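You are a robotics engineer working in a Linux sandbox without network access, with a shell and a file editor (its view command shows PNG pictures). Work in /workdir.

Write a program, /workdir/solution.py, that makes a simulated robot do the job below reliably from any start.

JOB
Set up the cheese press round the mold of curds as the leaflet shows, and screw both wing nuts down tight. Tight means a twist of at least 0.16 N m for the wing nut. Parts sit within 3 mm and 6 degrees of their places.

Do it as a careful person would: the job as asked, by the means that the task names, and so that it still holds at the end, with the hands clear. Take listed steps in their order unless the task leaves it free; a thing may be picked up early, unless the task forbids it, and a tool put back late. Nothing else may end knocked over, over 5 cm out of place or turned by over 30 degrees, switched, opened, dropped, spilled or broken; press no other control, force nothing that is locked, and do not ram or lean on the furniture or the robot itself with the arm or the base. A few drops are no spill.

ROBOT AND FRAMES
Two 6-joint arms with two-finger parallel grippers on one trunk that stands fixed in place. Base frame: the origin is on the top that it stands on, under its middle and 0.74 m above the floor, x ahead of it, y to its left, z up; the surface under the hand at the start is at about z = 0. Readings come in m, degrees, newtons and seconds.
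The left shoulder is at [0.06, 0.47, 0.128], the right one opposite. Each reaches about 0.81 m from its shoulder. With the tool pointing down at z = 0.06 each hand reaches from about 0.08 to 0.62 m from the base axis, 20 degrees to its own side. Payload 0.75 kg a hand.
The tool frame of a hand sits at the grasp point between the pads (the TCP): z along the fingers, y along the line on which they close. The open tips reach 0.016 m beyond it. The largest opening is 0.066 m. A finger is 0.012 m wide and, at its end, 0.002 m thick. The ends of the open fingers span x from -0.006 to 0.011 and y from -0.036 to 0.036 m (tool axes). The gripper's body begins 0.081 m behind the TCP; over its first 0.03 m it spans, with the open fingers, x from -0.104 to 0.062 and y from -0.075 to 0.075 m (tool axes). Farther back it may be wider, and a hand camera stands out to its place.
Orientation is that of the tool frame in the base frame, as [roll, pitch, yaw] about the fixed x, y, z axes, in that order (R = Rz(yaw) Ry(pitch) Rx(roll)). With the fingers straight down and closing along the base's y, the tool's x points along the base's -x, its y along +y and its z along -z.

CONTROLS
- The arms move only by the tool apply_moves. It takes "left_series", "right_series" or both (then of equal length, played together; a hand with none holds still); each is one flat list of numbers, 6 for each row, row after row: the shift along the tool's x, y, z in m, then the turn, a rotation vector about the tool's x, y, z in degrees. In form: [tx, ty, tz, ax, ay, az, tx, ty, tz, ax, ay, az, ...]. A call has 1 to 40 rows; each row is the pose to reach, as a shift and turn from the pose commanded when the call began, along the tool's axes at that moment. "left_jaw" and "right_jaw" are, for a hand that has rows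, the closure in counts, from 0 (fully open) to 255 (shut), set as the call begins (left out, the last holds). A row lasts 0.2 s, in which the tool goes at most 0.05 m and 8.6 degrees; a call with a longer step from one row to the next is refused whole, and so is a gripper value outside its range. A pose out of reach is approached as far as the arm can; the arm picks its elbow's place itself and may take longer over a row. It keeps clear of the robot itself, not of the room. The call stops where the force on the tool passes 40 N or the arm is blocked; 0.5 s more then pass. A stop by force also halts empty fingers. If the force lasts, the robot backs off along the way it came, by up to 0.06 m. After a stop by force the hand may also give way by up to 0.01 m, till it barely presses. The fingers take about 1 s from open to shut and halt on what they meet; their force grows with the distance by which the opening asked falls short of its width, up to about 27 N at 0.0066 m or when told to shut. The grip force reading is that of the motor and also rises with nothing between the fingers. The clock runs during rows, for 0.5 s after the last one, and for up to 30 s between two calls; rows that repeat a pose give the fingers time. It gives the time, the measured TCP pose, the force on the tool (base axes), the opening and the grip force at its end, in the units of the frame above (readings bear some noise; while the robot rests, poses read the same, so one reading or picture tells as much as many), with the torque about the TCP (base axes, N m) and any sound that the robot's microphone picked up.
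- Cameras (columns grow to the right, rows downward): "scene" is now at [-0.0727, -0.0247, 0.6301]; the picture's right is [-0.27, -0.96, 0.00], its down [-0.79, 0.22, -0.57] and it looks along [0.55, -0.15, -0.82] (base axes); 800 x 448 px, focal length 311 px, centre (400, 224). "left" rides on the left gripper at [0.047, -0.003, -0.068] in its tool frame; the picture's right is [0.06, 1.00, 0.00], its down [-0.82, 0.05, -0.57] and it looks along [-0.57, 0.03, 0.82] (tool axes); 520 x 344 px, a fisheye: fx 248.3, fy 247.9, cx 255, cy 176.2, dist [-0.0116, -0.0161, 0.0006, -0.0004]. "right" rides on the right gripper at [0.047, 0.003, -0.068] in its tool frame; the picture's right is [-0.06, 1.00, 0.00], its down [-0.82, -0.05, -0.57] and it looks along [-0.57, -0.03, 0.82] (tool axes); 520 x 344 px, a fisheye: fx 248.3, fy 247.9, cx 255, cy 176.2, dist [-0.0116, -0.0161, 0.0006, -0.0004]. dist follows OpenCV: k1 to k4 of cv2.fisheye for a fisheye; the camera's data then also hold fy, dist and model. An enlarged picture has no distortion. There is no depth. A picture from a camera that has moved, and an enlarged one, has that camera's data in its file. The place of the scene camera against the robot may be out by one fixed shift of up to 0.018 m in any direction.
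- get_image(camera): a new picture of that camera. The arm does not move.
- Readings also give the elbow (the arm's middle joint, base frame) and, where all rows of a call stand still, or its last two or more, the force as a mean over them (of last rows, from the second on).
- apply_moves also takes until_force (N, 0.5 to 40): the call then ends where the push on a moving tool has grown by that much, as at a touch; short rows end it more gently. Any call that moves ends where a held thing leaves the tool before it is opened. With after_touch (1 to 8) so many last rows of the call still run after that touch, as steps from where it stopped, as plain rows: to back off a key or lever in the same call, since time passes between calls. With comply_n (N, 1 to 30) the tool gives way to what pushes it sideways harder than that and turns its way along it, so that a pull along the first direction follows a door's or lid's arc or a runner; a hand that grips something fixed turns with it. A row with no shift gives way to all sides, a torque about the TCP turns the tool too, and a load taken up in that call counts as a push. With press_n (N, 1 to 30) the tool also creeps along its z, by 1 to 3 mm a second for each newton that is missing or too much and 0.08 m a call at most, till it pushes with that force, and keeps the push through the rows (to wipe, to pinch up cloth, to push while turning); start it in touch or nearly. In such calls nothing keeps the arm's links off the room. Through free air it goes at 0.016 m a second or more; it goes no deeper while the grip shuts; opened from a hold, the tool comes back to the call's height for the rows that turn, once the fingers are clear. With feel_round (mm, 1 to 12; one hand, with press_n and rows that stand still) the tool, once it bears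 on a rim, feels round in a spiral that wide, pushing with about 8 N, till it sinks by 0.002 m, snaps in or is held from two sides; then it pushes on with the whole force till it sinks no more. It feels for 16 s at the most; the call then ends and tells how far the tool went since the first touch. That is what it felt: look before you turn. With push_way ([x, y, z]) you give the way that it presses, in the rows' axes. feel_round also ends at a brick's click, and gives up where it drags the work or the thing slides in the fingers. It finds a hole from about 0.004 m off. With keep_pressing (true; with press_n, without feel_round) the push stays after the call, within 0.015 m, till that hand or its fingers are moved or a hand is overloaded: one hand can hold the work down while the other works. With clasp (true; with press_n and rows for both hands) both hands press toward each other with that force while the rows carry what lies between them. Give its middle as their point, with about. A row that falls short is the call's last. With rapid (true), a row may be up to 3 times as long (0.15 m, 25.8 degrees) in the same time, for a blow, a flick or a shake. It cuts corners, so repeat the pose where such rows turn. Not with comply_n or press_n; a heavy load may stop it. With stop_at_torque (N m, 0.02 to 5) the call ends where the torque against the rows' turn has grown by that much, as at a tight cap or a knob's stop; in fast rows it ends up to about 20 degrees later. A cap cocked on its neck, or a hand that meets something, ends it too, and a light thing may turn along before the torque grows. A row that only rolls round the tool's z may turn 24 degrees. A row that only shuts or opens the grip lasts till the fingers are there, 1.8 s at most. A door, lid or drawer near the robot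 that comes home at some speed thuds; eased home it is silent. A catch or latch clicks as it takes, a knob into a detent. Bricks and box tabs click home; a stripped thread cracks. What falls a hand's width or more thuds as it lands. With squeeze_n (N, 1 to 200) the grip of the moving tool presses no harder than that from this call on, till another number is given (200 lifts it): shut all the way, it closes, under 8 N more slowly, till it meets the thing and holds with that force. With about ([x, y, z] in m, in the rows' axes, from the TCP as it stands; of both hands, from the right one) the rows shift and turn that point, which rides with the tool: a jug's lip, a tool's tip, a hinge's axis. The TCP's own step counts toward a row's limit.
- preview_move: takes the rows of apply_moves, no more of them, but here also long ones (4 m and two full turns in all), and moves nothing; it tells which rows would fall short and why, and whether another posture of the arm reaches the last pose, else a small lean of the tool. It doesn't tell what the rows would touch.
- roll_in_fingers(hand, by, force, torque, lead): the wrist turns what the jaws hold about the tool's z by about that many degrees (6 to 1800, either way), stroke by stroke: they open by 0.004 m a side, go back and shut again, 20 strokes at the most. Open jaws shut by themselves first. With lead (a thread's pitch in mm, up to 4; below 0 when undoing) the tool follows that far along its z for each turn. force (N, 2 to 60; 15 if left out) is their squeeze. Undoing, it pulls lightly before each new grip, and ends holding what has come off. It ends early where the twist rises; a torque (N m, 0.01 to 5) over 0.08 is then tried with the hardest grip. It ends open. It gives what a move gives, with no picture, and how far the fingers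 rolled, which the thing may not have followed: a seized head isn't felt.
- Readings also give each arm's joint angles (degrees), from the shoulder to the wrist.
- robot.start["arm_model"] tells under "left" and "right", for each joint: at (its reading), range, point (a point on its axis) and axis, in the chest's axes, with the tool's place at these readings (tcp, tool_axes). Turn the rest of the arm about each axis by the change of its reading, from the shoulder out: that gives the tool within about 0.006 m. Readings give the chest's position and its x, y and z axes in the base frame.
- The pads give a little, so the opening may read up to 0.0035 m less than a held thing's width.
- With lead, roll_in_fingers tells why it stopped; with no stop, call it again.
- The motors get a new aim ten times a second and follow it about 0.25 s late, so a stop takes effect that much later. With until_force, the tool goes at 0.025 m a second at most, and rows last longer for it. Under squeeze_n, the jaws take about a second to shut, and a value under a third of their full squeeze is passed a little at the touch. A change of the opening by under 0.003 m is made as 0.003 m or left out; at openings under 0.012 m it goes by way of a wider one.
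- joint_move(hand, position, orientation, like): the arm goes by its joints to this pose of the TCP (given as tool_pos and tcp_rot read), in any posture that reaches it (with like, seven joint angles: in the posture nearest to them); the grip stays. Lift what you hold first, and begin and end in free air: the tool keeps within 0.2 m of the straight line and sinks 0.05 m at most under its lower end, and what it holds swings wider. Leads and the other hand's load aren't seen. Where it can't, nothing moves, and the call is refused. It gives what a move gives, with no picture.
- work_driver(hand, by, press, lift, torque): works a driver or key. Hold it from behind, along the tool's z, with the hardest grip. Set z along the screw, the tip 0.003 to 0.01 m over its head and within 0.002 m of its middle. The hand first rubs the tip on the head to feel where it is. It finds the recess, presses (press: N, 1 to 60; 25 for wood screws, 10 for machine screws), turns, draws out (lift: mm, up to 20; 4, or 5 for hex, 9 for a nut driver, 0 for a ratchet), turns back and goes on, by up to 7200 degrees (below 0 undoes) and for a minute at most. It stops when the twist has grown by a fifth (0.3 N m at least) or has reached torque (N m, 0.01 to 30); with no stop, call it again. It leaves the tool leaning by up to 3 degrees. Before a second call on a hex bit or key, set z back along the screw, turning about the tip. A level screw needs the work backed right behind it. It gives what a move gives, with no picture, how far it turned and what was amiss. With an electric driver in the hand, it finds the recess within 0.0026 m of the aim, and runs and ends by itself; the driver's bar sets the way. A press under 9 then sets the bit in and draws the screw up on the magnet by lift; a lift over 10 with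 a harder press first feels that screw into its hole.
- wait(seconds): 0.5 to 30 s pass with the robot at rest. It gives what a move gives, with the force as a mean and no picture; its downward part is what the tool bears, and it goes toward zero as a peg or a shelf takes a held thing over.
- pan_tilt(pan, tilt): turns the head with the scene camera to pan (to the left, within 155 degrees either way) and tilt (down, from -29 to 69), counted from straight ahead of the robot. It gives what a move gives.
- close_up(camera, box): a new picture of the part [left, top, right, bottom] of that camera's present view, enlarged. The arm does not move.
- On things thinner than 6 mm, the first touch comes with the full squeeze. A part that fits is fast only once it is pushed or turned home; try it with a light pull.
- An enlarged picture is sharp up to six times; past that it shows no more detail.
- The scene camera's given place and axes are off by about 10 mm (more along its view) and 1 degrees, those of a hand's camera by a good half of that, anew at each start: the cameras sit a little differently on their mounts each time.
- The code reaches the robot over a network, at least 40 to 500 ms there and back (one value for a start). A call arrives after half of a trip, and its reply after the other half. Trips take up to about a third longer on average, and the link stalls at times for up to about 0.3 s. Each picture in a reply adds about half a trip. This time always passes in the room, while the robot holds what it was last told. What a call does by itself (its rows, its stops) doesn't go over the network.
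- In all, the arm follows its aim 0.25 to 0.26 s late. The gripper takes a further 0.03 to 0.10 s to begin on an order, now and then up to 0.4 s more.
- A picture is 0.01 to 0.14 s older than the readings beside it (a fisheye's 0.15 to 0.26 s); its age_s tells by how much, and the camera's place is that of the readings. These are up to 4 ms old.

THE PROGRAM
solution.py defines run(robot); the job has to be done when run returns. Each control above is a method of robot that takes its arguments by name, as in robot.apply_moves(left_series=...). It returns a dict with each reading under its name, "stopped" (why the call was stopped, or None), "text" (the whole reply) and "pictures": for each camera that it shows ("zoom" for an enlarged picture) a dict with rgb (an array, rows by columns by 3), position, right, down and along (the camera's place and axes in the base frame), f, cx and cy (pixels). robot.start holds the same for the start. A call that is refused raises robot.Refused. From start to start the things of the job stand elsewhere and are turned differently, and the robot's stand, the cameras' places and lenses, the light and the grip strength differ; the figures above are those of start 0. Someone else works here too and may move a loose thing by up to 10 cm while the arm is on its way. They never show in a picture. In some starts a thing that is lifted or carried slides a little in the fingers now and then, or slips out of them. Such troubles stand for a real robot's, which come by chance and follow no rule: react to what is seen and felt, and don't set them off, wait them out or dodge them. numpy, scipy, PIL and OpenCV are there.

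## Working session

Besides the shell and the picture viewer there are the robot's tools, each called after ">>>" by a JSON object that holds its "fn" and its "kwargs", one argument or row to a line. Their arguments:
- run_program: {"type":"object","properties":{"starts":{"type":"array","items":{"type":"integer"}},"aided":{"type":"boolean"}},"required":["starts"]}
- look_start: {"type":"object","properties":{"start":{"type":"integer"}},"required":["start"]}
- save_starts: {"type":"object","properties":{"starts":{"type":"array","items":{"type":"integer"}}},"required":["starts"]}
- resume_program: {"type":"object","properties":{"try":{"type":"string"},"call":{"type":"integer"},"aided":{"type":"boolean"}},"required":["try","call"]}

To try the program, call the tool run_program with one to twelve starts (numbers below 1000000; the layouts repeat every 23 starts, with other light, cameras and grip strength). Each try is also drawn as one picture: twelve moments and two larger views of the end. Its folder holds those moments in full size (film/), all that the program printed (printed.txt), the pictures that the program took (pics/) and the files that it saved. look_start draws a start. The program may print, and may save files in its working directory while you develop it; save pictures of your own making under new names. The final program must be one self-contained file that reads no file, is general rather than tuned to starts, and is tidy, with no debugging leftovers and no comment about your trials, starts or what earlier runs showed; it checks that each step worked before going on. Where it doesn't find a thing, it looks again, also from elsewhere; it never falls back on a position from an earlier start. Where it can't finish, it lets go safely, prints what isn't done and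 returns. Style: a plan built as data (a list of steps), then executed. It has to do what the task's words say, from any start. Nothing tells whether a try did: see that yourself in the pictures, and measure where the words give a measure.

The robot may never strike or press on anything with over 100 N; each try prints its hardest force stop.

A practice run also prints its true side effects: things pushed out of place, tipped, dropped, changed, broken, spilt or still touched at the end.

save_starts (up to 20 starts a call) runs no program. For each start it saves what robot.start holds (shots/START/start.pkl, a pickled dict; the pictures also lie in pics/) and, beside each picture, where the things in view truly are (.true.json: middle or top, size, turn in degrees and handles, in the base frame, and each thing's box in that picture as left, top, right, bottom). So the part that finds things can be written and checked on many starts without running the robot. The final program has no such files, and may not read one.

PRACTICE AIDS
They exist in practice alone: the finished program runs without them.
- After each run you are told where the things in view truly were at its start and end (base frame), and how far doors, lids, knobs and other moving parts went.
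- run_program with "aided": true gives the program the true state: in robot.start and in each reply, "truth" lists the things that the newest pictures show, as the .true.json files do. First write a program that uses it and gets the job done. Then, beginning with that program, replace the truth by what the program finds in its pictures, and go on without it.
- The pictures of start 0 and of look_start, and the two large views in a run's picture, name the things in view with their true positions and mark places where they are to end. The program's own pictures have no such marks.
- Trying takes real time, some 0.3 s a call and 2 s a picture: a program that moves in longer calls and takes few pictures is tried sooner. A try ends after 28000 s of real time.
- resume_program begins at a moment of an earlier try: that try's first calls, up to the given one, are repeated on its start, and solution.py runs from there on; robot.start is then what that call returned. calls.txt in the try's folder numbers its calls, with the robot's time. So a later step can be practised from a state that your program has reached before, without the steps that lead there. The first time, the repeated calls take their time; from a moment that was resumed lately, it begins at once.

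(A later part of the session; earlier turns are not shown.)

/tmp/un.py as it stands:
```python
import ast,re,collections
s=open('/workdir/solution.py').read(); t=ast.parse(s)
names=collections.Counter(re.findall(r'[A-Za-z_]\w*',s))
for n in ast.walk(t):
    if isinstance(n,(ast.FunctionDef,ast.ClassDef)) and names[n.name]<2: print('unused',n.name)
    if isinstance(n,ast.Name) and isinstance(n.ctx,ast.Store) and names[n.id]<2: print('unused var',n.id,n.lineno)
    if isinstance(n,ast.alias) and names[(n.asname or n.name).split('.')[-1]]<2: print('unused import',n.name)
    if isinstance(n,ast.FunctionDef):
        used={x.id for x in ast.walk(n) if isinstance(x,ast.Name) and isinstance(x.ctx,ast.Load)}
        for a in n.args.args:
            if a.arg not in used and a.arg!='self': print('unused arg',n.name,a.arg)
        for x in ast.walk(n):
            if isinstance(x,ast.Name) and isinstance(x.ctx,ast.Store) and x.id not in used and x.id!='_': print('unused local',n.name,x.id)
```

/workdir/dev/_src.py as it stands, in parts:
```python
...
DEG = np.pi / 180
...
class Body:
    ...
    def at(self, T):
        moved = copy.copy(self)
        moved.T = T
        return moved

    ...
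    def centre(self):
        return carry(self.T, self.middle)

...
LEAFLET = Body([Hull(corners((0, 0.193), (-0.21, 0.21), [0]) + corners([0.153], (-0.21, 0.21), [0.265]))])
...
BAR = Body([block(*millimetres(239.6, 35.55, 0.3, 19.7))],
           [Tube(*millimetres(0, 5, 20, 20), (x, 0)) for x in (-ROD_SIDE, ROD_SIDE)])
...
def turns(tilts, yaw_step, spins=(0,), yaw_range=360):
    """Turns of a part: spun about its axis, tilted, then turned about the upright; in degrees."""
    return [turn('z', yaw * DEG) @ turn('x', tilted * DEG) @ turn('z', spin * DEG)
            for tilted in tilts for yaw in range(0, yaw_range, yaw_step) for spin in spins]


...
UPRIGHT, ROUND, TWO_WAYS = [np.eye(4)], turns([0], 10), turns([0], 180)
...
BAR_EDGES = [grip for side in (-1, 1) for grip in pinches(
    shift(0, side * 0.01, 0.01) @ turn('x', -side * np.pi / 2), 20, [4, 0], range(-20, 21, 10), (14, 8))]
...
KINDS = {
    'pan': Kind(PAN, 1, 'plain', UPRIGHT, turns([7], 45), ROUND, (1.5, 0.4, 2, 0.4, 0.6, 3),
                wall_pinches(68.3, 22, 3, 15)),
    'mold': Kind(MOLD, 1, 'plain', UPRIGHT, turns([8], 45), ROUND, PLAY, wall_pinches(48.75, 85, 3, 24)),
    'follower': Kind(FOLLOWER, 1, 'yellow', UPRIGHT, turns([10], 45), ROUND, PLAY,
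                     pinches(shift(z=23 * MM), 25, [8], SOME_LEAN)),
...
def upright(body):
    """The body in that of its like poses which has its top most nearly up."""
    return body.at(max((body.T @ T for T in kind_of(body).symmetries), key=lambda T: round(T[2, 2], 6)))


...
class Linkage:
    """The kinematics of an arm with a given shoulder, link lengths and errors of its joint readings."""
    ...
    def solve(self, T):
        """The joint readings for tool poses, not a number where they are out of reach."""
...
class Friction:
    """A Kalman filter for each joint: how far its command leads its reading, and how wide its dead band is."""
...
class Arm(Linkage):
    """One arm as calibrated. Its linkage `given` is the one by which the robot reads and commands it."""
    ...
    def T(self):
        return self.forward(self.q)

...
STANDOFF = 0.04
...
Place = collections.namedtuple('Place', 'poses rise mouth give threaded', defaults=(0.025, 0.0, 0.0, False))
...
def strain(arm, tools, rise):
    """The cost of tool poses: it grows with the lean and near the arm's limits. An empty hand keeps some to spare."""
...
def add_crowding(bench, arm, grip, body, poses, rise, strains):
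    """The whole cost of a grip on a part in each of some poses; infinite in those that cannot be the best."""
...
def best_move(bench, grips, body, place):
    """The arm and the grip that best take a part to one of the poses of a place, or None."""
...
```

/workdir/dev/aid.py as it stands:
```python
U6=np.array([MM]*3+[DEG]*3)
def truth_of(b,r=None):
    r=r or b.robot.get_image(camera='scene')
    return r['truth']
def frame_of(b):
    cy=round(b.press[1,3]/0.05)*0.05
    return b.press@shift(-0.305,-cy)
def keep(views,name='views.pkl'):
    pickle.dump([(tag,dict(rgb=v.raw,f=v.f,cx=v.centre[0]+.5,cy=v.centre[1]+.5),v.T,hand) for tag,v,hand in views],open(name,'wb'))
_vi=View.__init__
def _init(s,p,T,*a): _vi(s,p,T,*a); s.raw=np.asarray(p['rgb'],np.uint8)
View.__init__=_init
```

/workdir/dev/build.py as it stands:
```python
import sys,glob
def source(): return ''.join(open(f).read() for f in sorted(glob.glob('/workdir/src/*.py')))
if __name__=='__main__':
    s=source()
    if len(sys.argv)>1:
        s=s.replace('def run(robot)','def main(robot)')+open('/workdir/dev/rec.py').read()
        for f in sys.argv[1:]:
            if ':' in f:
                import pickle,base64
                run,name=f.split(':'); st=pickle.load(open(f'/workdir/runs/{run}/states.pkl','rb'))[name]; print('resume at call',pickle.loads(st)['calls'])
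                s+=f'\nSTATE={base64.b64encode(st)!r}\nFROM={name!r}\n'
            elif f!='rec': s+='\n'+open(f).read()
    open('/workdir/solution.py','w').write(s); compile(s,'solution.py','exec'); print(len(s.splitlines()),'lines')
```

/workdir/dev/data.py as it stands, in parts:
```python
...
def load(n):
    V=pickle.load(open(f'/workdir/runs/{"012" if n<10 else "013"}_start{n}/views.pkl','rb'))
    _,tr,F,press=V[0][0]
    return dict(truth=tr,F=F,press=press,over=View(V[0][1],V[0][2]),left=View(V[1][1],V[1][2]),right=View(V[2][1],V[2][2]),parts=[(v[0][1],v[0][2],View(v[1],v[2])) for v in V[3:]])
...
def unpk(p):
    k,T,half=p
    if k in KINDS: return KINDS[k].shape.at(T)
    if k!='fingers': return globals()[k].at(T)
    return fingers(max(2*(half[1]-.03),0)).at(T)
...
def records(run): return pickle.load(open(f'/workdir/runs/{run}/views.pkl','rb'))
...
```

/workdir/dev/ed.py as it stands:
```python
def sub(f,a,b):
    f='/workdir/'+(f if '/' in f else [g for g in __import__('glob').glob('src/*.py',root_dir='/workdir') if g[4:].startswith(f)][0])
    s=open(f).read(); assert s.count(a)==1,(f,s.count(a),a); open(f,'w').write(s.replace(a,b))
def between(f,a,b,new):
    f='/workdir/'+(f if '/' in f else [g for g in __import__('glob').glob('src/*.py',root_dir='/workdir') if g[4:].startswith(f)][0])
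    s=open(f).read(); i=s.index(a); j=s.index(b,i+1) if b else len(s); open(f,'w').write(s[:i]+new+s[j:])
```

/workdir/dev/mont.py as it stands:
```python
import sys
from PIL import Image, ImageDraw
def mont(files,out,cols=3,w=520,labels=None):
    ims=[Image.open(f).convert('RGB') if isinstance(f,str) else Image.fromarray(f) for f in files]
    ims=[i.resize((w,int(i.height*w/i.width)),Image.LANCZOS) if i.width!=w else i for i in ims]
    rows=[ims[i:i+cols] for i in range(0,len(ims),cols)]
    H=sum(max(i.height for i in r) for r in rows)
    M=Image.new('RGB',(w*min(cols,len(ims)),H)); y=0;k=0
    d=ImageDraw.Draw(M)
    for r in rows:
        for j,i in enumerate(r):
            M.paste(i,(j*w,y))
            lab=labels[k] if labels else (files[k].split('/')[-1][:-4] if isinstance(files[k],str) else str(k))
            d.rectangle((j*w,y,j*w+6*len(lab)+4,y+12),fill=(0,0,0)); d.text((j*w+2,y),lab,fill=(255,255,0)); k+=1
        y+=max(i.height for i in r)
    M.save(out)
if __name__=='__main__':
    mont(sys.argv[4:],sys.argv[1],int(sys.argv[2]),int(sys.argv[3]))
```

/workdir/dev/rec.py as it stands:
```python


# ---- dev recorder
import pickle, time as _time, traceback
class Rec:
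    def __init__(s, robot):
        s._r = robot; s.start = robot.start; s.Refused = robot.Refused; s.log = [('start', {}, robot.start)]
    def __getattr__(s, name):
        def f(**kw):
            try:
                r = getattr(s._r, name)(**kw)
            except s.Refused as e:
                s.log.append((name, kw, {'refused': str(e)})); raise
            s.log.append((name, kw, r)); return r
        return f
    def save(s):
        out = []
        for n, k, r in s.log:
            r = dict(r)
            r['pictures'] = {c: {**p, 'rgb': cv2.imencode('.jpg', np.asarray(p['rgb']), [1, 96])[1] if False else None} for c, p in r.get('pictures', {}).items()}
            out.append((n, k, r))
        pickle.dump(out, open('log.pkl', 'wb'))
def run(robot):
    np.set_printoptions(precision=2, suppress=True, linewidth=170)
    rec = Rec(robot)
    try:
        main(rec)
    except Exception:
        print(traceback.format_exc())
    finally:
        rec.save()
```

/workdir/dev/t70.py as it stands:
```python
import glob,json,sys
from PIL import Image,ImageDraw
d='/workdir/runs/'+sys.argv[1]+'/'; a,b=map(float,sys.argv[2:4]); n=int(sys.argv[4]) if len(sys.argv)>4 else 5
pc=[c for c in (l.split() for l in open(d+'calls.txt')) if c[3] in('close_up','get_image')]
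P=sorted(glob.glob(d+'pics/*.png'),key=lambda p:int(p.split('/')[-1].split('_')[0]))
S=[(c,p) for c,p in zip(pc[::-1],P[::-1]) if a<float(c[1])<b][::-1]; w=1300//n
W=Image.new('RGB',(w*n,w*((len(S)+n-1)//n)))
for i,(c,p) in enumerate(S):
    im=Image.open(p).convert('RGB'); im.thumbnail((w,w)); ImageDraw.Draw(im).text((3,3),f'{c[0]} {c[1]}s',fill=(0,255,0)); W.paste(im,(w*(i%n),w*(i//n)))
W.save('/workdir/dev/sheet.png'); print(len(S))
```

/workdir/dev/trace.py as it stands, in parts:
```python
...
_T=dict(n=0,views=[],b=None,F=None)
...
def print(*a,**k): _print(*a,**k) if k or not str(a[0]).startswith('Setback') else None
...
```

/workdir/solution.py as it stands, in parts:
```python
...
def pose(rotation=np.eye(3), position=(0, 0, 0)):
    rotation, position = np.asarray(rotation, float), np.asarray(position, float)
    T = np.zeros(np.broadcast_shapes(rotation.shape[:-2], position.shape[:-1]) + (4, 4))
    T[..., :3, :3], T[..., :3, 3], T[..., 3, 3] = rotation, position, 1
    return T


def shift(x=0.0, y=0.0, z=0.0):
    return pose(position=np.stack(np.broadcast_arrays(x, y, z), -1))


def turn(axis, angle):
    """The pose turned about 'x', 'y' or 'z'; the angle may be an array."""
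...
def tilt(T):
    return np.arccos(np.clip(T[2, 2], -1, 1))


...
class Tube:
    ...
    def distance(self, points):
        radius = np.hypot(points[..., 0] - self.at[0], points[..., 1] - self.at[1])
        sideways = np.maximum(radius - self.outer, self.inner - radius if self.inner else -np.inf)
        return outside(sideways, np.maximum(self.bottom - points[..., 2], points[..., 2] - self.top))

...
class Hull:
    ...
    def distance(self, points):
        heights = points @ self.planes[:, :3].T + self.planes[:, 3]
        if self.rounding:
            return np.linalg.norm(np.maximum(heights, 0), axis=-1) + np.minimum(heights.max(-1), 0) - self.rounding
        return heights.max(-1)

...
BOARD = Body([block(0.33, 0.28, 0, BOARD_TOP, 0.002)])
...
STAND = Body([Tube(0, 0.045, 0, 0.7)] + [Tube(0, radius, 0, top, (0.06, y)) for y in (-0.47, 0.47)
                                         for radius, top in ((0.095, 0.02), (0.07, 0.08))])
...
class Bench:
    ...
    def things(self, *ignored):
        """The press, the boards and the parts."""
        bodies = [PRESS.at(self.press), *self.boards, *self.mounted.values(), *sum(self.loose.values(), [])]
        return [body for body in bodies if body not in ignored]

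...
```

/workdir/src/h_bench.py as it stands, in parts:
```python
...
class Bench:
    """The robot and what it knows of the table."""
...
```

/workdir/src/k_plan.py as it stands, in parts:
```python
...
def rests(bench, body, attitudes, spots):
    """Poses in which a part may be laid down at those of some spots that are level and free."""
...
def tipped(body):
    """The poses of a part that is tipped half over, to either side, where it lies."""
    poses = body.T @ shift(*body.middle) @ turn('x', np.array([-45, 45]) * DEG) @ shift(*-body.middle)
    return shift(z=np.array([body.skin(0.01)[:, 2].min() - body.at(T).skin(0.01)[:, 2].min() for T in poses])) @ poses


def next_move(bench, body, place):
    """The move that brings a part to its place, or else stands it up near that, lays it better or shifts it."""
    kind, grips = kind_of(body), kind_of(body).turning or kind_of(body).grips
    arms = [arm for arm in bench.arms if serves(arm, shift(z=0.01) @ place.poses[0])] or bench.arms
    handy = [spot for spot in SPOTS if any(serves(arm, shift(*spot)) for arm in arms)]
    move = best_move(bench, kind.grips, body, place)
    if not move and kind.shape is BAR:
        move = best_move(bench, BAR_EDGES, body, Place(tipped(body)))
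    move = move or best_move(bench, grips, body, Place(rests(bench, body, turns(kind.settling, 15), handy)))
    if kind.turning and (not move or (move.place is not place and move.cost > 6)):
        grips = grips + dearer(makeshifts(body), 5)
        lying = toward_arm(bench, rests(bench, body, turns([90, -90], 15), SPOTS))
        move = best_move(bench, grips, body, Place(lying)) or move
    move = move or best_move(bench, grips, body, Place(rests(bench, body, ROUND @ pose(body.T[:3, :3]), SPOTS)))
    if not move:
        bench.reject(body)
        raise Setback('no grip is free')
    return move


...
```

View /workdir/dev/sheet.png

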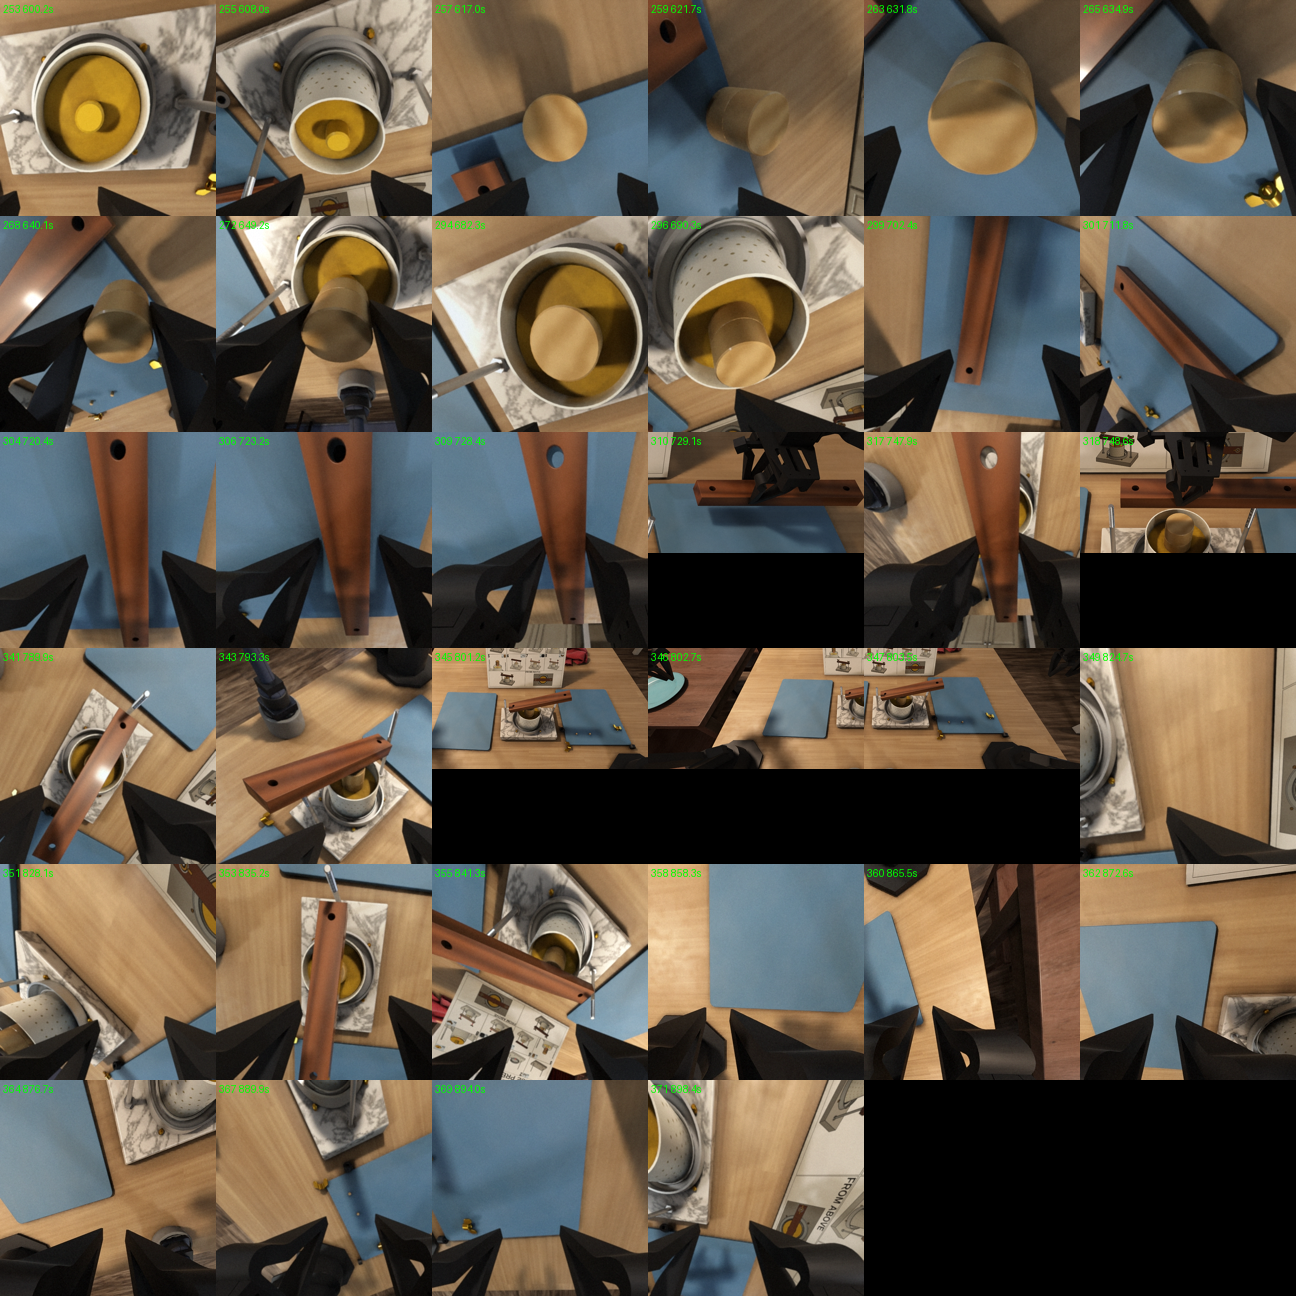

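```bash
cd /workdir && cat > /tmp/last.py <<'E'
LAST='cross bar'
E
python3 dev/build.py dev/aid.py dev/trace.py "042_start483021:cross bar" /tmp/last.py; sed -n '345,349p' runs/041_start483021/calls.txt; cat /tmp/o0 /tmp/o1
```

```text
resume at call 239
2122 lines
345 801.2 s close_up
346 802.7 s close_up
347 803.5 s close_up
348 824.3 s apply_moves
349 824.7 s close_up
```

>>> {"fn": "resume_program", "kwargs": {
  "try": "041_start483021",
  "call": 347
}}

```text
start 483021: the program ran to its end; ended at 804 s after 0 calls; force stops 0; side effects: none; picture: runs/043_start483021/film.png
truly, at the start (base frame, m): drip pan middle [0.19, 0.244, 0.021], turned 180.0 degrees; cheese mold middle [0.446, 0.308, 0.053], turned 133.0 degrees; follower disc middle [0.375, -0.324, 0.026], turned 12.0 degrees; pusher block middle [0.394, -0.488, 0.035], turned 144.0 degrees; cross bar middle [0.465, -0.36, 0.02], turned -90.0 degrees; thrust collar middle [0.191, -0.495, 0.01], turned 85.0 degrees; thrust collar middle [0.272, -0.21, 0.012], turned -116.0 degrees; wing nut middle [0.191, -0.219, 0.009], turned 167.0 degrees; wing nut middle [0.281, -0.459, 0.019], turned 83.0 degrees; blue cutting board middle [0.343, 0.253, 0.005], turned -92.0 degrees; blue peg board middle [0.365, -0.36, 0.009], turned -90.0 degrees; cheese press base middle [0.305, -0.05, 0.095], turned -90.0 degrees
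truly, at the end (base frame, m): drip pan middle [0.305, -0.048, 0.044], turned 179.0 degrees; cheese mold middle [0.306, -0.05, 0.08], turned 58.0 degrees; follower disc middle [0.305, -0.05, 0.105], turned 57.0 degrees; pusher block middle [0.305, -0.05, 0.124], turned 170.0 degrees; cross bar middle [0.304, -0.08, 0.178], turned -90.0 degrees; thrust collar middle [0.191, -0.495, 0.01], turned 85.0 degrees; thrust collar middle [0.272, -0.21, 0.012], turned -116.0 degrees; wing nut middle [0.191, -0.219, 0.009], turned 167.0 degrees; wing nut middle [0.281, -0.462, 0.019], turned 83.0 degrees; blue peg board middle [0.365, -0.36, 0.009], turned -90.0 degrees
Traceback (most recent call last):
  File "solution.py", line 1971, in run
    main(rec)
    ~~~~^^^^^
  File "solution.py", line 1940, in main
    bench, steps = Bench(robot), list(PLAN)
                   ~~~~~^^^^^^^
  File "solution.py", line 2020, in <lambda>
    new=lambda *a,**k:f(old,*a,**k)
                      ~^^^^^^^^^^^^
  File "solution.py", line 2026, in _
    _T['b']=s; old(s,r)
               ~~~^^^^^
  File "solution.py", line 1186, in __init__
    self.arms = [Arm(robot, 'left'), Arm(robot, 'right')]
                 ~~~^^^^^^^^^^^^^^^
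  File "solution.py", line 595, in __init__
    self.lens = robot.start['pictures'][side]
                ~~~~~~~~~~~~~~~~~~~~~~~^^^^^^
KeyError: 'left'

cpu 1
```

```bash
cd /workdir && sed -n '342,345p' runs/041_start483021/calls.txt; python3 - <<'E'
import re
s=open('/workdir/dev/trace.py').read()
s=s.replace("    _T['b']=s; old(s,r)\n","    _T['b']=s\n    if 'STATE' not in G: old(s,r)\n    else: s.robot=r\n")
open('/workdir/dev/trace.py','w').write(s)
E
python3 dev/build.py dev/aid.py dev/trace.py "042_start483021:cross bar" /tmp/last.py
```

```text
342 792.9 s apply_moves
343 793.3 s close_up
344 800.7 s apply_moves
345 801.2 s close_up
resume at call 239
2124 lines
```

>>> {"fn": "resume_program", "kwargs": {
  "try": "041_start483021",
  "call": 347
}}

```text
start 483021: the program ran to its end; ended at 1173 s after 139 calls; force stops 0; side effects: none; picture: runs/044_start483021/film.png
truly, at the start (base frame, m): drip pan middle [0.19, 0.244, 0.021], turned 180.0 degrees; cheese mold middle [0.446, 0.308, 0.053], turned 133.0 degrees; follower disc middle [0.375, -0.324, 0.026], turned 12.0 degrees; pusher block middle [0.394, -0.488, 0.035], turned 144.0 degrees; cross bar middle [0.465, -0.36, 0.02], turned -90.0 degrees; thrust collar middle [0.191, -0.495, 0.01], turned 85.0 degrees; thrust collar middle [0.272, -0.21, 0.012], turned -116.0 degrees; wing nut middle [0.191, -0.219, 0.009], turned 167.0 degrees; wing nut middle [0.281, -0.459, 0.019], turned 83.0 degrees; blue cutting board middle [0.343, 0.253, 0.005], turned -92.0 degrees; blue peg board middle [0.365, -0.36, 0.009], turned -90.0 degrees; cheese press base middle [0.305, -0.05, 0.095], turned -90.0 degrees
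truly, at the end (base frame, m): drip pan middle [0.305, -0.048, 0.044], turned 179.0 degrees; cheese mold middle [0.306, -0.05, 0.079], turned 58.0 degrees; follower disc middle [0.305, -0.05, 0.105], turned 57.0 degrees; pusher block middle [0.304, -0.051, 0.124], turned 170.0 degrees; cross bar middle [0.306, -0.05, 0.159], turned -90.0 degrees; thrust collar middle [0.191, -0.495, 0.01], turned 85.0 degrees; thrust collar middle [0.272, -0.21, 0.012], turned -116.0 degrees; wing nut middle [0.191, -0.219, 0.009], turned 167.0 degrees; wing nut middle [0.281, -0.462, 0.019], turned 83.0 degrees; blue peg board middle [0.365, -0.36, 0.009], turned -90.0 degrees
The press is set up and tight.
cpu 125
```

```bash
cd /workdir && cut -c1-170 runs/044_start483021/trace.txt | head -40; cd dev; python3 t70.py 041_start483021 2000 4000 12 >/dev/null; grep -n "close_up" ../runs/041_start483021/calls.txt | awk 'NR%12==0' | tail -22 | tr '\n' ';'; tail -3 ../runs/041_start483021/calls.txt
```

```text
[1] STEP cross bar t 805.2
[5]  seen bar 0.03 [ 483.81 -425.25   37.13] tilt 8.1 roll 5 
[7] PRESS MOVED [ 1.54  1.31  0.   -0.   -0.    0.18]
[9] found 2 views 14 s {'bar': [[435, -110, 10]], 'collar': [[182, -528, 11], [267, -244, 12]], 'nut': [[184, -252, 9], [274, -502, 19]]}
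[13]  seen bar -0.83 [ 407.55 -131.44    7.79] tilt 4.9 roll 5 
[18]  seen bar 0.87 [ 298.11 -115.64  177.38] tilt 19.8 roll 20 
[18]  move right cost 1.15 width 36 open 52 gripcost 0.20 lean 5 15 to [300.8  -83.87 149.19] 0 0.4 s 
[27]   held bar 0.75 [-0.2  0.  -0.8 -3.6  0.4  1. ] gap 35.2 
[31]   held bar 0.89 [-0.3  0.2  0.5  3.6  0.  -0.8] gap 35.2 
[50]   lowered [300.7 -83.4 194.1] -> [300.5 -83.5 150.5] left 3.3 [0.1, 1.4, 11.7] 
[57]  seen bar 0.88 [300.14 -85.89 158.68] tilt 0.8 roll -0 
[57]  move right cost 1.34 width 36 open 52 gripcost 0.20 lean 1 0 to [300.8  -83.87 149.19] 0 0.6 s 
[67]   held bar 0.80 [-1.7  0.1 -1.5  1.   0.7  0. ] gap 35.2 
[70]   held bar 0.81 [ 0.3  0.  -0.6 -1.9 -0.8 -0.1] gap 35.2 
[90]   lowered [301.1 -83.6 195.6] -> [299.9 -84.5 150.2] left 3.0 [3.2, 6.6, 14.4] 
[97]  seen bar 0.78 [299.77 -85.88 157.6 ] tilt 1.2 roll -0 
[97]  move right cost 1.56 width 36 open 52 gripcost 0.20 lean 1 0 to [300.8  -83.87 149.19] 0 0.8 s 
[106]   align 6 calls [-0.1 -0.1 -0.4  0.1  0.1  0.1]
[111]   held bar 0.83 [-1.7  0.2 -3.   0.1 -0.1 -0. ] gap 35.2 
[114]   held bar 0.79 [ 0.2  0.   0.  -0.  -0.1 -0. ] gap 35.2 
[131]   lowered [300.8 -83.5 194.3] -> [300.  -83.1 150.5] left 3.3 [3.2, 7.0, 11.1] 
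[138]  seen bar 0.83 [300.22 -84.33 159.28] tilt 0.2 roll -0 
[138] STEP clearing the hands t 1152.1
638:638 1933.1 s close_up;662:662 2028.3 s close_up;688:688 2122.1 s close_up;712:712 2217.7 s close_up;738:738 2327.6 s close_up;764:764 2443.1 s close_up;789:789 2546.9 s close_up;816:816 2659.6 s close_up;839:839 2744.8 s close_up;865:865 2847.5 s close_up;892:892 2955.3 s close_up;915:915 3035.0 s close_up;940:940 3132.1 s close_up;965:965 3221.9 s close_up;988:988 3322.1 s close_up;1013:1013 3405.2 s close_up;1041:1041 3494.8 s close_up;1063:1063 3591.6 s close_up;1087:1087 3681.5 s close_up;1118:1118 3786.7 s close_up;1140:1140 3890.5 s close_up;1165:1165 3977.7 s close_up;1170 4008.2 s close_up
1171 4015.8 s apply_moves
1172 4022.5 s apply_moves
```

```bash
cd /workdir && grep -H "PRESS MOVED" runs/03[3-9]*/trace.txt runs/042*/trace.txt | cut -c1-120; grep -c "found 2 views" runs/03[3-9]*/trace.txt runs/042*/trace.txt | awk -F: '{s+=$2} END {print s, "surveys"}'; cat /tmp/o0 /tmp/o1; pgrep -af t86
```

```text
341 surveys
```

>>> {"fn": "resume_program", "kwargs": {
  "try": "041_start483021",
  "call": 1172
}}

```text
start 483021: the program ran to its end; ended at 4642 s after 116 calls; force stops 0; side effects: none; picture: runs/045_start483021/film.png
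truly, at the start (base frame, m): drip pan middle [0.19, 0.244, 0.021], turned 180.0 degrees; cheese mold middle [0.446, 0.308, 0.053], turned 133.0 degrees; follower disc middle [0.375, -0.324, 0.026], turned 12.0 degrees; pusher block middle [0.394, -0.488, 0.035], turned 144.0 degrees; cross bar middle [0.465, -0.36, 0.02], turned -90.0 degrees; thrust collar middle [0.191, -0.495, 0.01], turned 85.0 degrees; thrust collar middle [0.272, -0.21, 0.012], turned -116.0 degrees; wing nut middle [0.191, -0.219, 0.009], turned 167.0 degrees; wing nut middle [0.281, -0.459, 0.019], turned 83.0 degrees; blue cutting board middle [0.343, 0.253, 0.005], turned -92.0 degrees; blue peg board middle [0.365, -0.36, 0.009], turned -90.0 degrees; cheese press base middle [0.305, -0.05, 0.095], turned -90.0 degrees
truly, at the end (base frame, m): drip pan middle [0.305, -0.048, 0.044], turned 179.0 degrees; cheese mold middle [0.306, -0.05, 0.08], turned 58.0 degrees; follower disc middle [0.305, -0.049, 0.105], turned 56.0 degrees; pusher block middle [0.305, -0.049, 0.124], turned 163.0 degrees; cross bar middle [0.452, -0.066, 0.018], turned -98.0 degrees; thrust collar middle [0.191, -0.495, 0.01], turned 85.0 degrees; thrust collar middle [0.272, -0.21, 0.012], turned -116.0 degrees; wing nut middle [0.191, -0.219, 0.009], turned 167.0 degrees; wing nut middle [0.281, -0.462, 0.019], turned 83.0 degrees; blue peg board middle [0.365, -0.36, 0.009], turned -90.0 degrees
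Not done: cross bar
cpu 337
```

```bash
cd /workdir; cut -c1-150 runs/045_start483021/trace.txt | head -24; cat /tmp/o0 /tmp/o1; pgrep -af t86; cd runs/045_start483021; python3 ../../dev/mont.py ../../dev/sheet.png 2 560 $(ls v*seen_bar* | sed -n '3,4p')
```

```text
[1] STEP cross bar t 4024.0
[5]  seen bar 0.08 [ 485.01 -404.46   31.36] tilt 95.2 roll 1 
[7] PRESS MOVED [ 1.57  1.32  0.   -0.   -0.    0.19]
[9] found 2 views 14 s {'bar': [[456, -103, 10]], 'collar': [[267, -244, 12], [182, -528, 11]], 'nut': [[185, -252, 9], [274, -502, 19]]}
[13]  seen bar 0.86 [ 446.76 -103.06   18.02] tilt 90.0 roll 0 
[13]  no move 0.0
[13]  no move 0.3
[13]  no move 0.0
[13]  no move 0.0
[13] SETBACK no grip is free ['main', 'persist', 'mount', 'next_move']
[18] found 2 views 14 s {'bar': [[456, -103, 10]], 'collar': [[267, -244, 12], [182, -528, 11]], 'nut': [[185, -252, 9], [274, -502, 19]]}
[22]  seen bar 0.94 [ 446.51 -102.84   18.47] tilt 89.7 roll 0 
[22]  no move 0.0
[22]  no move 0.3
[22]  no move 0.0
[22]  no move 0.0
[22] SETBACK no grip is free ['main', 'persist', 'mount', 'next_move']
[27] found 2 views 14 s {'bar': [[465, -106, 10]], 'collar': [[267, -244, 12], [182, -528, 11]], 'nut': [[185, -252, 9], [274, -502, 19]]}
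[31]  seen bar 0.92 [ 446.67 -103.28   18.43] tilt 89.4 roll -0 
[31]  no move 0.0
[31]  no move 0.3
[31]  no move 0.0
[31]  no move 0.0
[31] SETBACK no grip is free ['main', 'persist', 'mount', 'next_move']
```

View /workdir/dev/sheet.png

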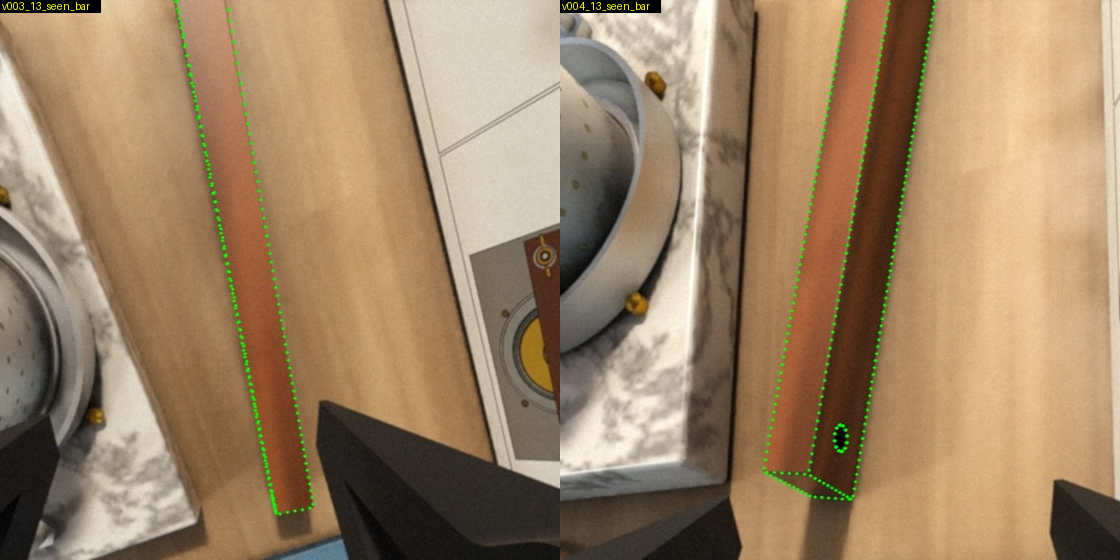

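```bash
cd /workdir/dev && cat > /tmp/e.py <<'E'
from ed import *
sub('k_plan','''        move = best_move(bench, BAR_EDGES, body, Place(tipped(body)))
''','''        elsewhere = rests(bench, body, turns([45, 135], 15), [board.centre[:2] for board in bench.boards])
        move = best_move(bench, BAR_EDGES, body, Place(np.concatenate([tipped(body), elsewhere])))
''')
E
PYTHONPATH=. python3 /tmp/e.py; cat > t87.py <<'E'
import pickle,numpy as np
np.set_printoptions(precision=0,suppress=True)
O=pickle.load(open('/tmp/t86_0.pkl','rb'))+pickle.load(open('/tmp/t86_1.pkl','rb'))
print(len(O),'time',np.mean([o[-1] for o in O]))
for o in O:
    if o[1]=='042_start460019' or (o[1]=='042_start483021' and o[2]>400): continue
    if (max(o[3],o[4])>.55 and (o[5]>1.2 or abs(o[3]-o[4])>.06 or min(o[3:5])<.55)): print(o[:3],f'{o[3]:.2f}->{o[4]:.2f} d {o[5]:.1f} tilt {o[6]:.0f}->{o[7]:.0f}',o[8])
P=[o for o in O if o[1]=='042_start483021' and o[2]>380]; print('phantoms',np.round([o[4] for o in P],2).tolist())
E
python3 t87.py; cd ..; python3 dev/build.py dev/aid.py dev/trace.py "042_start483021:cross bar" /tmp/last.py
```

```text
535 time 7.200297998715888
('collar', '042_start483021', 305) 0.53->0.71 d 8.1 tilt 25->87 [ 181. -529.   12.]
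('collar', '042_start483021', 388) 0.92->0.49 d 17.0 tilt 87->83 [294.  28. 165.]
('collar', '042_start483021', 398) 0.70->0.55 d 22.1 tilt 88->90 [289.  23. 175.]
('pusher', '042_start391014', 188) 0.87->0.87 d 1.9 tilt 2->0 [ 371. -416.   35.]
('nut', '039_start100', 362) 0.79->0.76 d 1.7 tilt 1->4 [ 381. -309.   22.]
('pusher', '038_start92', 275) 0.89->0.87 d 2.4 tilt 2->0 [309. -54. 123.]
('pusher', '038_start83', 216) 0.76->0.83 d 0.6 tilt 2->1 [298. -66. 123.]
('pusher', '037_start60', 193) 0.80->0.84 d 1.7 tilt 0->2 [ 411. -422.   36.]
('pusher', '037_start47', 250) 0.85->0.69 d 0.5 tilt 0->1 [310. -49. 124.]
('nut', '039_start109', 485) 0.77->0.81 d 1.6 tilt 10->6 [145. -86.  12.]
phantoms [0.17, 0.49, 0.55, 0.61, 0.46, 0.59, 0.45, 0.48, 0.44, 0.32, 0.41, 0.35, 0.48]
resume at call 239
2125 lines
```

>>> {"fn": "resume_program", "kwargs": {
  "try": "041_start483021",
  "call": 1172
}}

```text
start 483021: the program ran to its end; ended at 4608 s after 117 calls; force stops 0; side effects: none; picture: runs/046_start483021/film.png
truly, at the start (base frame, m): drip pan middle [0.19, 0.244, 0.021], turned 180.0 degrees; cheese mold middle [0.446, 0.308, 0.053], turned 133.0 degrees; follower disc middle [0.375, -0.324, 0.026], turned 12.0 degrees; pusher block middle [0.394, -0.488, 0.035], turned 144.0 degrees; cross bar middle [0.465, -0.36, 0.02], turned -90.0 degrees; thrust collar middle [0.191, -0.495, 0.01], turned 85.0 degrees; thrust collar middle [0.272, -0.21, 0.012], turned -116.0 degrees; wing nut middle [0.191, -0.219, 0.009], turned 167.0 degrees; wing nut middle [0.281, -0.459, 0.019], turned 83.0 degrees; blue cutting board middle [0.343, 0.253, 0.005], turned -92.0 degrees; blue peg board middle [0.365, -0.36, 0.009], turned -90.0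 degrees; cheese press base middle [0.305, -0.05, 0.095], turned -90.0 degrees
truly, at the end (base frame, m): drip pan middle [0.305, -0.048, 0.044], turned 179.0 degrees; cheese mold middle [0.306, -0.05, 0.08], turned 58.0 degrees; follower disc middle [0.305, -0.049, 0.105], turned 56.0 degrees; pusher block middle [0.305, -0.049, 0.124], turned 163.0 degrees; cross bar middle [0.452, -0.066, 0.018], turned -98.0 degrees; thrust collar middle [0.191, -0.495, 0.01], turned 85.0 degrees; thrust collar middle [0.272, -0.21, 0.012], turned -116.0 degrees; wing nut middle [0.191, -0.219, 0.009], turned 167.0 degrees; wing nut middle [0.281, -0.462, 0.019], turned 83.0 degrees; blue peg board middle [0.365, -0.36, 0.009], turned -90.0 degrees
Not done: cross bar
cpu 299
```

```bash
cd /workdir/dev && sed -n 4,11p ../runs/046_start483021/trace.txt | cut -c1-150; cat > t88.py <<'E'
from data import *
S=pickle.loads(pickle.load(open('/workdir/runs/046_start483021/states.pkl','rb'))['clearing the hands'])
b=Bench.__new__(Bench); b.mistaken=[]; b.__dict__.update(S['rest']); b.leaflet=LEAFLET.at(S['leaflet'])
b.boards=[unpk(p) for p in S['boards']]; b.loose={k:[KINDS[k].shape.at(T) for T in v] for k,v in S['loose'].items()}; b.mounted={k:unpk(p) for k,p in S['mounted'].items()}; b.arms=[]
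r=pickle.load(open('/workdir/runs/046_start483021/log.pkl','rb'))[1][2]
for d,f,g,l in S['arms']:
    a=Arm.__new__(Arm); a.__dict__.update(d); a.readings,a.given,a.friction,a.load=r,Linkage(*g),Friction(),None; b.arms.append(a)
rec=[r for r in records('046_start483021') if r['tag']=='seen'][1]; body=upright(BAR.at(rec['result'])); b.loose['bar']=[body]
print(body.centre,[x.centre for x in b.boards],b.press[:2,3])
el=rests(b,body,turns([45,135],15),[x.centre[:2] for x in b.boards]); print(len(el))
for arm in b.arms:
  for g in BAR_EDGES[:20]:
    P=body.T@np.array(TWO_WAYS); a=strain(arm,P@g.T,STANDOFF); 
    if not np.isfinite(a).any(): continue
    c=add_crowding(b,arm,g,body,P,STANDOFF,a); row=[a.min(),c.min()]
    for Q in (tipped(body),el):
        if len(Q): s=strain(arm,Q@g.T,.025); row+=[s.min(),add_crowding(b,arm,g,body,Q,.025,s).min()]
    print(arm.side,g.opening,g.cost,np.array(row))
E
python3 t88.py | head -30
```

```text
[9] found 2 views 12 s {'bar': [[456, -103, 10]], 'collar': [[267, -244, 12], [182, -528, 11]], 'nut': [[185, -252, 9], [274, -502, 19]]}
[13]  seen bar 0.86 [ 446.8  -103.3    17.04] tilt 89.7 roll -1 
[13]  no move 0.0
[13]  no move 0.2
[13]  no move 0.0
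[13]  no move 0.0
[13] SETBACK no grip is free ['main', 'persist', 'mount', 'next_move']
[18] found 2 views 11 s {'bar': [[456, -103, 10]], 'collar': [[182, -528, 11], [267, -244, 12]], 'nut': [[184, -252, 9], [274, -502, 19]]}
[ 0.45 -0.1   0.02] [array([0.34, 0.22, 0.  ]), array([ 0.36, -0.39,  0.01]), array([ 0.25, -0.33,  0.01])] [ 0.3  -0.08]
48
right 0.034 0.0 [0.02 0.1   inf  inf  inf  inf]
right 0.028 0.6 [0.02 0.1   inf  inf  inf  inf]
right 0.034 0.0 [0.06 0.13  inf  inf  inf  inf]
right 0.028 0.6 [0.06 0.13  inf  inf  inf  inf]
right 0.034 0.0 [0.24 0.3   inf  inf  inf  inf]
right 0.028 0.6 [0.24 0.3   inf  inf  inf  inf]
right 0.034 0.4 [0.04 0.09  inf  inf  inf  inf]
right 0.028 1.0 [0.04 0.09  inf  inf  inf  inf]
right 0.034 0.4 [0.06 0.11  inf  inf  inf  inf]
right 0.028 1.0 [0.06 0.11  inf  inf  inf  inf]
right 0.034 0.4 [0.24 0.28  inf  inf  inf  inf]
right 0.028 1.0 [0.24 0.28  inf  inf  inf  inf]
```

```bash
cd /workdir/dev && sed -i '/^for arm in b.arms:/,$d' t88.py && cat >> t88.py <<'E'
arm=b.arms[1]; print(arm.limits.T/DEG)
for g in (BAR_EDGES[4],BAR_EDGES[24]):
    print('start',[np.round(-(T@g.T)[2,2],2) for T in body.T@np.array(TWO_WAYS)],'tipped',[np.round(-(T@g.T)[2,2],2) for T in tipped(body)],arm.solve(tipped(body)@g.T)/DEG)
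    for a in b.arms: print(a.side,strain(a,tipped(body)@g.T,.025),np.isfinite(strain(a,el@g.T,.025)).sum(),a.solve(body.T@np.array(TWO_WAYS)@g.T)/DEG)
    print(add_crowding(b,arm,g,body,tipped(body),.025,strain(arm,tipped(body)@g.T,.025)))
E
python3 t88.py
```

```text
[ 0.45 -0.1   0.02] [array([0.34, 0.22, 0.  ]), array([ 0.36, -0.39,  0.01]), array([ 0.25, -0.33,  0.01])] [ 0.3  -0.08]
48
[[-175. -104.   24. -175.   12. -175.]
 [ 175.   70.  174.  175.  126.  175.]]
start [np.float64(-1.0), np.float64(1.0)] tipped [np.float64(-0.7), np.float64(-0.71)] [[  34.91     nan     nan     nan     nan     nan]
 [  60.95   84.4    57.36 -134.85  114.32   47.31]]
left [inf inf] 0 [[-54.06    nan    nan    nan    nan    nan]
 [-54.02    nan    nan    nan    nan    nan]]
right [inf inf] 0 [[ 45.84    nan    nan    nan    nan    nan]
 [ 46.1   49.82  47.09  -1.09  83.85 140.86]]
[inf inf]
start [np.float64(1.0), np.float64(-1.0)] tipped [np.float64(0.7), np.float64(0.71)] [[ 61.07  38.    82.39 -54.75  55.83   6.5 ]
 [ 35.11    nan    nan    nan    nan    nan]]
left [inf inf] 44 [[-54.02    nan    nan    nan    nan    nan]
 [-54.06    nan    nan    nan    nan    nan]]
right [1.29  inf] 0 [[ 46.1   49.82  47.09  -1.09  83.85 -39.14]
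 [ 45.84    nan    nan    nan    nan    nan]]
[inf inf]
```

```bash
cd /workdir/dev && cat > /tmp/e.py <<'E'
from ed import *
between('k_plan','def tipped(body):','def next_move(','''def tipped(bench, body):
    """Poses in which a part may be let go, tipped half over about its length, where it lies or at a free spot."""
    others, poses = [STAND, *(thing for thing in bench.things(body) if thing.solids is not BOARD.solids)], []
    spots = [body.centre[:2], *itertools.product((0.3, 0.38, 0.46), (-0.42, -0.34, 0.34, 0.42))]
    for spot, angle in itertools.product(spots, (-45 * DEG, 45 * DEG)):
        T = shift(*spot) @ pose(body.T[:3, :3]) @ turn('x', angle) @ shift(*-body.middle)
        skin = body.at(T).skin(0.02)
        T = shift(z=max(map(bench.level, skin)) - skin[:, 2].min()) @ T
        if min(other.distance(body.at(T).skin(0.01)).min() for other in others) > 0.025:
            poses.append(T)
    return np.array(poses)


''')
between('k_plan','        elsewhere = rests(','    move = move or best_move(bench, grips, body, Place(rests(bench, body, turns(kind.settling','''        move = best_move(bench, BAR_EDGES, body, Place(tipped(bench, body)))
''')
E
PYTHONPATH=. python3 /tmp/e.py; sed -i '/^el=rests/,$d' t88.py && cat >> t88.py <<'E'
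P=tipped(b,body); print(len(P)); m=best_move(b,BAR_EDGES,body,Place(P)); print(m and (m.cost,m.arm.side,m.goal[:3,3],tilt(m.goal)/DEG))
E
python3 t88.py; sed -n '/^def next_move/,/return move/p' ../src/k_plan.py; cd ..; python3 dev/build.py; awk 'length>120' solution.py; python3 /tmp/un.py; python3 dev/build.py dev/aid.py dev/trace.py "042_start483021:cross bar" /tmp/last.py
```

```text
[ 0.45 -0.1   0.02] [array([0.34, 0.22, 0.  ]), array([ 0.36, -0.39,  0.01]), array([ 0.25, -0.33,  0.01])] [ 0.3  -0.08]
20
(np.float64(2.6608502975592088), 'right', array([ 0.37, -0.42,  0.04]), np.float64(134.65230936482286))
def next_move(bench, body, place):
    """The move that brings a part to its place, or else stands it up near that, lays it better or shifts it."""
    kind, grips = kind_of(body), kind_of(body).turning or kind_of(body).grips
    arms = [arm for arm in bench.arms if serves(arm, shift(z=0.01) @ place.poses[0])] or bench.arms
    handy = [spot for spot in SPOTS if any(serves(arm, shift(*spot)) for arm in arms)]
    move = best_move(bench, kind.grips, body, place)
    if not move and kind.shape is BAR:
        move = best_move(bench, BAR_EDGES, body, Place(tipped(bench, body)))
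    move = move or best_move(bench, grips, body, Place(rests(bench, body, turns(kind.settling, 15), handy)))
    if kind.turning and (not move or (move.place is not place and move.cost > 6)):
        grips = grips + dearer(makeshifts(body), 5)
        lying = toward_arm(bench, rests(bench, body, turns([90, -90], 15), SPOTS))
        move = best_move(bench, grips, body, Place(lying)) or move
    move = move or best_move(bench, grips, body, Place(rests(bench, body, ROUND @ pose(body.T[:3, :3]), SPOTS)))
    if not move:
        bench.reject(body)
        raise Setback('no grip is free')
    return move
1951 lines
unused run
resume at call 239
2131 lines
```

>>> {"fn": "resume_program", "kwargs": {
  "try": "041_start483021",
  "call": 1172
}}

```text
start 483021: the program ran to its end; ended at 4516 s after 185 calls; force stops 0; side effects: none; picture: runs/047_start483021/film.png
truly, at the start (base frame, m): drip pan middle [0.19, 0.244, 0.021], turned 180.0 degrees; cheese mold middle [0.446, 0.308, 0.053], turned 133.0 degrees; follower disc middle [0.375, -0.324, 0.026], turned 12.0 degrees; pusher block middle [0.394, -0.488, 0.035], turned 144.0 degrees; cross bar middle [0.465, -0.36, 0.02], turned -90.0 degrees; thrust collar middle [0.191, -0.495, 0.01], turned 85.0 degrees; thrust collar middle [0.272, -0.21, 0.012], turned -116.0 degrees; wing nut middle [0.191, -0.219, 0.009], turned 167.0 degrees; wing nut middle [0.281, -0.459, 0.019], turned 83.0 degrees; blue cutting board middle [0.343, 0.253, 0.005], turned -92.0 degrees; blue peg board middle [0.365, -0.36, 0.009], turned -90.0 degrees; cheese press base middle [0.305, -0.05, 0.095], turned -90.0 degrees
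truly, at the end (base frame, m): drip pan middle [0.305, -0.048, 0.044], turned 179.0 degrees; cheese mold middle [0.306, -0.05, 0.079], turned 58.0 degrees; follower disc middle [0.305, -0.049, 0.105], turned 56.0 degrees; pusher block middle [0.304, -0.05, 0.124], turned 162.0 degrees; cross bar middle [0.306, -0.05, 0.159], turned -90.0 degrees; thrust collar middle [0.191, -0.495, 0.01], turned 85.0 degrees; thrust collar middle [0.272, -0.21, 0.012], turned -116.0 degrees; wing nut middle [0.191, -0.219, 0.009], turned 167.0 degrees; wing nut middle [0.28, -0.462, 0.019], turned 83.0 degrees; blue peg board middle [0.365, -0.36, 0.009], turned -90.0 degrees
The press is set up and tight.
cpu 176
```

```bash
cd /workdir && cut -c1-150 $(ls -d runs/*_start483021 | tail -1)/trace.txt | head -24; python3 dev/build.py; cp solution.py /tmp/solution_final2.py; cp -r src /tmp/src_bak11
```

```text
[1] STEP cross bar t 4024.0
[5]  seen bar 0.04 [ 436.71 -424.41   38.89] tilt 105.4 roll 6 
[7] PRESS MOVED [ 1.58  1.32  0.   -0.   -0.    0.2 ]
[9] found 2 views 15 s {'bar': [[456, -103, 10]], 'collar': [[182, -528, 11], [267, -244, 12]], 'nut': [[185, -252, 9], [274, -502, 19]]}
[13]  seen bar 0.86 [ 446.94 -103.01   17.72] tilt 89.9 roll 0 
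[13]  no move 0.0
[13]  move right cost 2.66 width 20 open 34 gripcost 0.00 lean 0 45 to [ 373.   -418.89   36.88] 135 0.1 s 
[24]   held bar 0.91 [-2.4 -0.6 -3.4 -0.7  0.2 -0.1] gap 19.2 
[28]   held bar 0.86 [-0.1 -0.   1.2  0.1  0.3  0.1] gap 19.2 
[35]   lowered [ 372.7 -418.9   40.2] -> [ 373.5 -418.4   38.5] left 1.6 [1.5, 0.4, 9.6] 
[42]  seen bar 0.84 [ 390.76 -423.13   19.18] tilt 0.9 roll 0 
[42]  move right cost 0.96 width 36 open 52 gripcost 0.20 lean 1 0 to [300.84 -83.86 149.19] 0 0.4 s 
[46] SETBACK the part has been moved ['persist', 'mount', 'take', 'check_unmoved']
[46]    
[51] found 2 views 16 s {'bar': [[394, -422, 20]], 'collar': [[267, -244, 12], [183, -528, 12]], 'nut': [[185, -253, 9], [274, -502, 19]]}
[55]  seen bar 0.86 [ 390.71 -423.34   20.58] tilt 0.2 roll 0 
[55]  move right cost 0.93 width 36 open 52 gripcost 0.20 lean 0 0 to [300.84 -83.86 149.19] 0 0.5 s 
[65]   held bar 0.75 [ 2.9 -0.3 -2.1 -0.8 -0.2 -0.2] gap 35.2 
[69]   held bar 0.90 [-0.9 -0.4  1.3  0.3  0.1  0. ] gap 35.2 
[75]   align 6 calls [ 0.6 -0.2  1.6  0.1 -0.1  0.1]
[93]   lowered [301.5 -84.  196.6] -> [300.7 -84.3 149.8] left 2.6 [1.2, 2.4, 10.0] 
[100]  seen bar 0.84 [300.28 -85.89 159.25] tilt 0.6 roll -0 
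[100]  move right cost 1.28 width 36 open 52 gripcost 0.20 lean 1 0 to [300.84 -83.86 149.19] 0 0.6 s 
[110]   held bar 0.80 [-1.6  0.1 -0.9  0.8  0.9 -0. ] gap 35.2 
1951 lines
```

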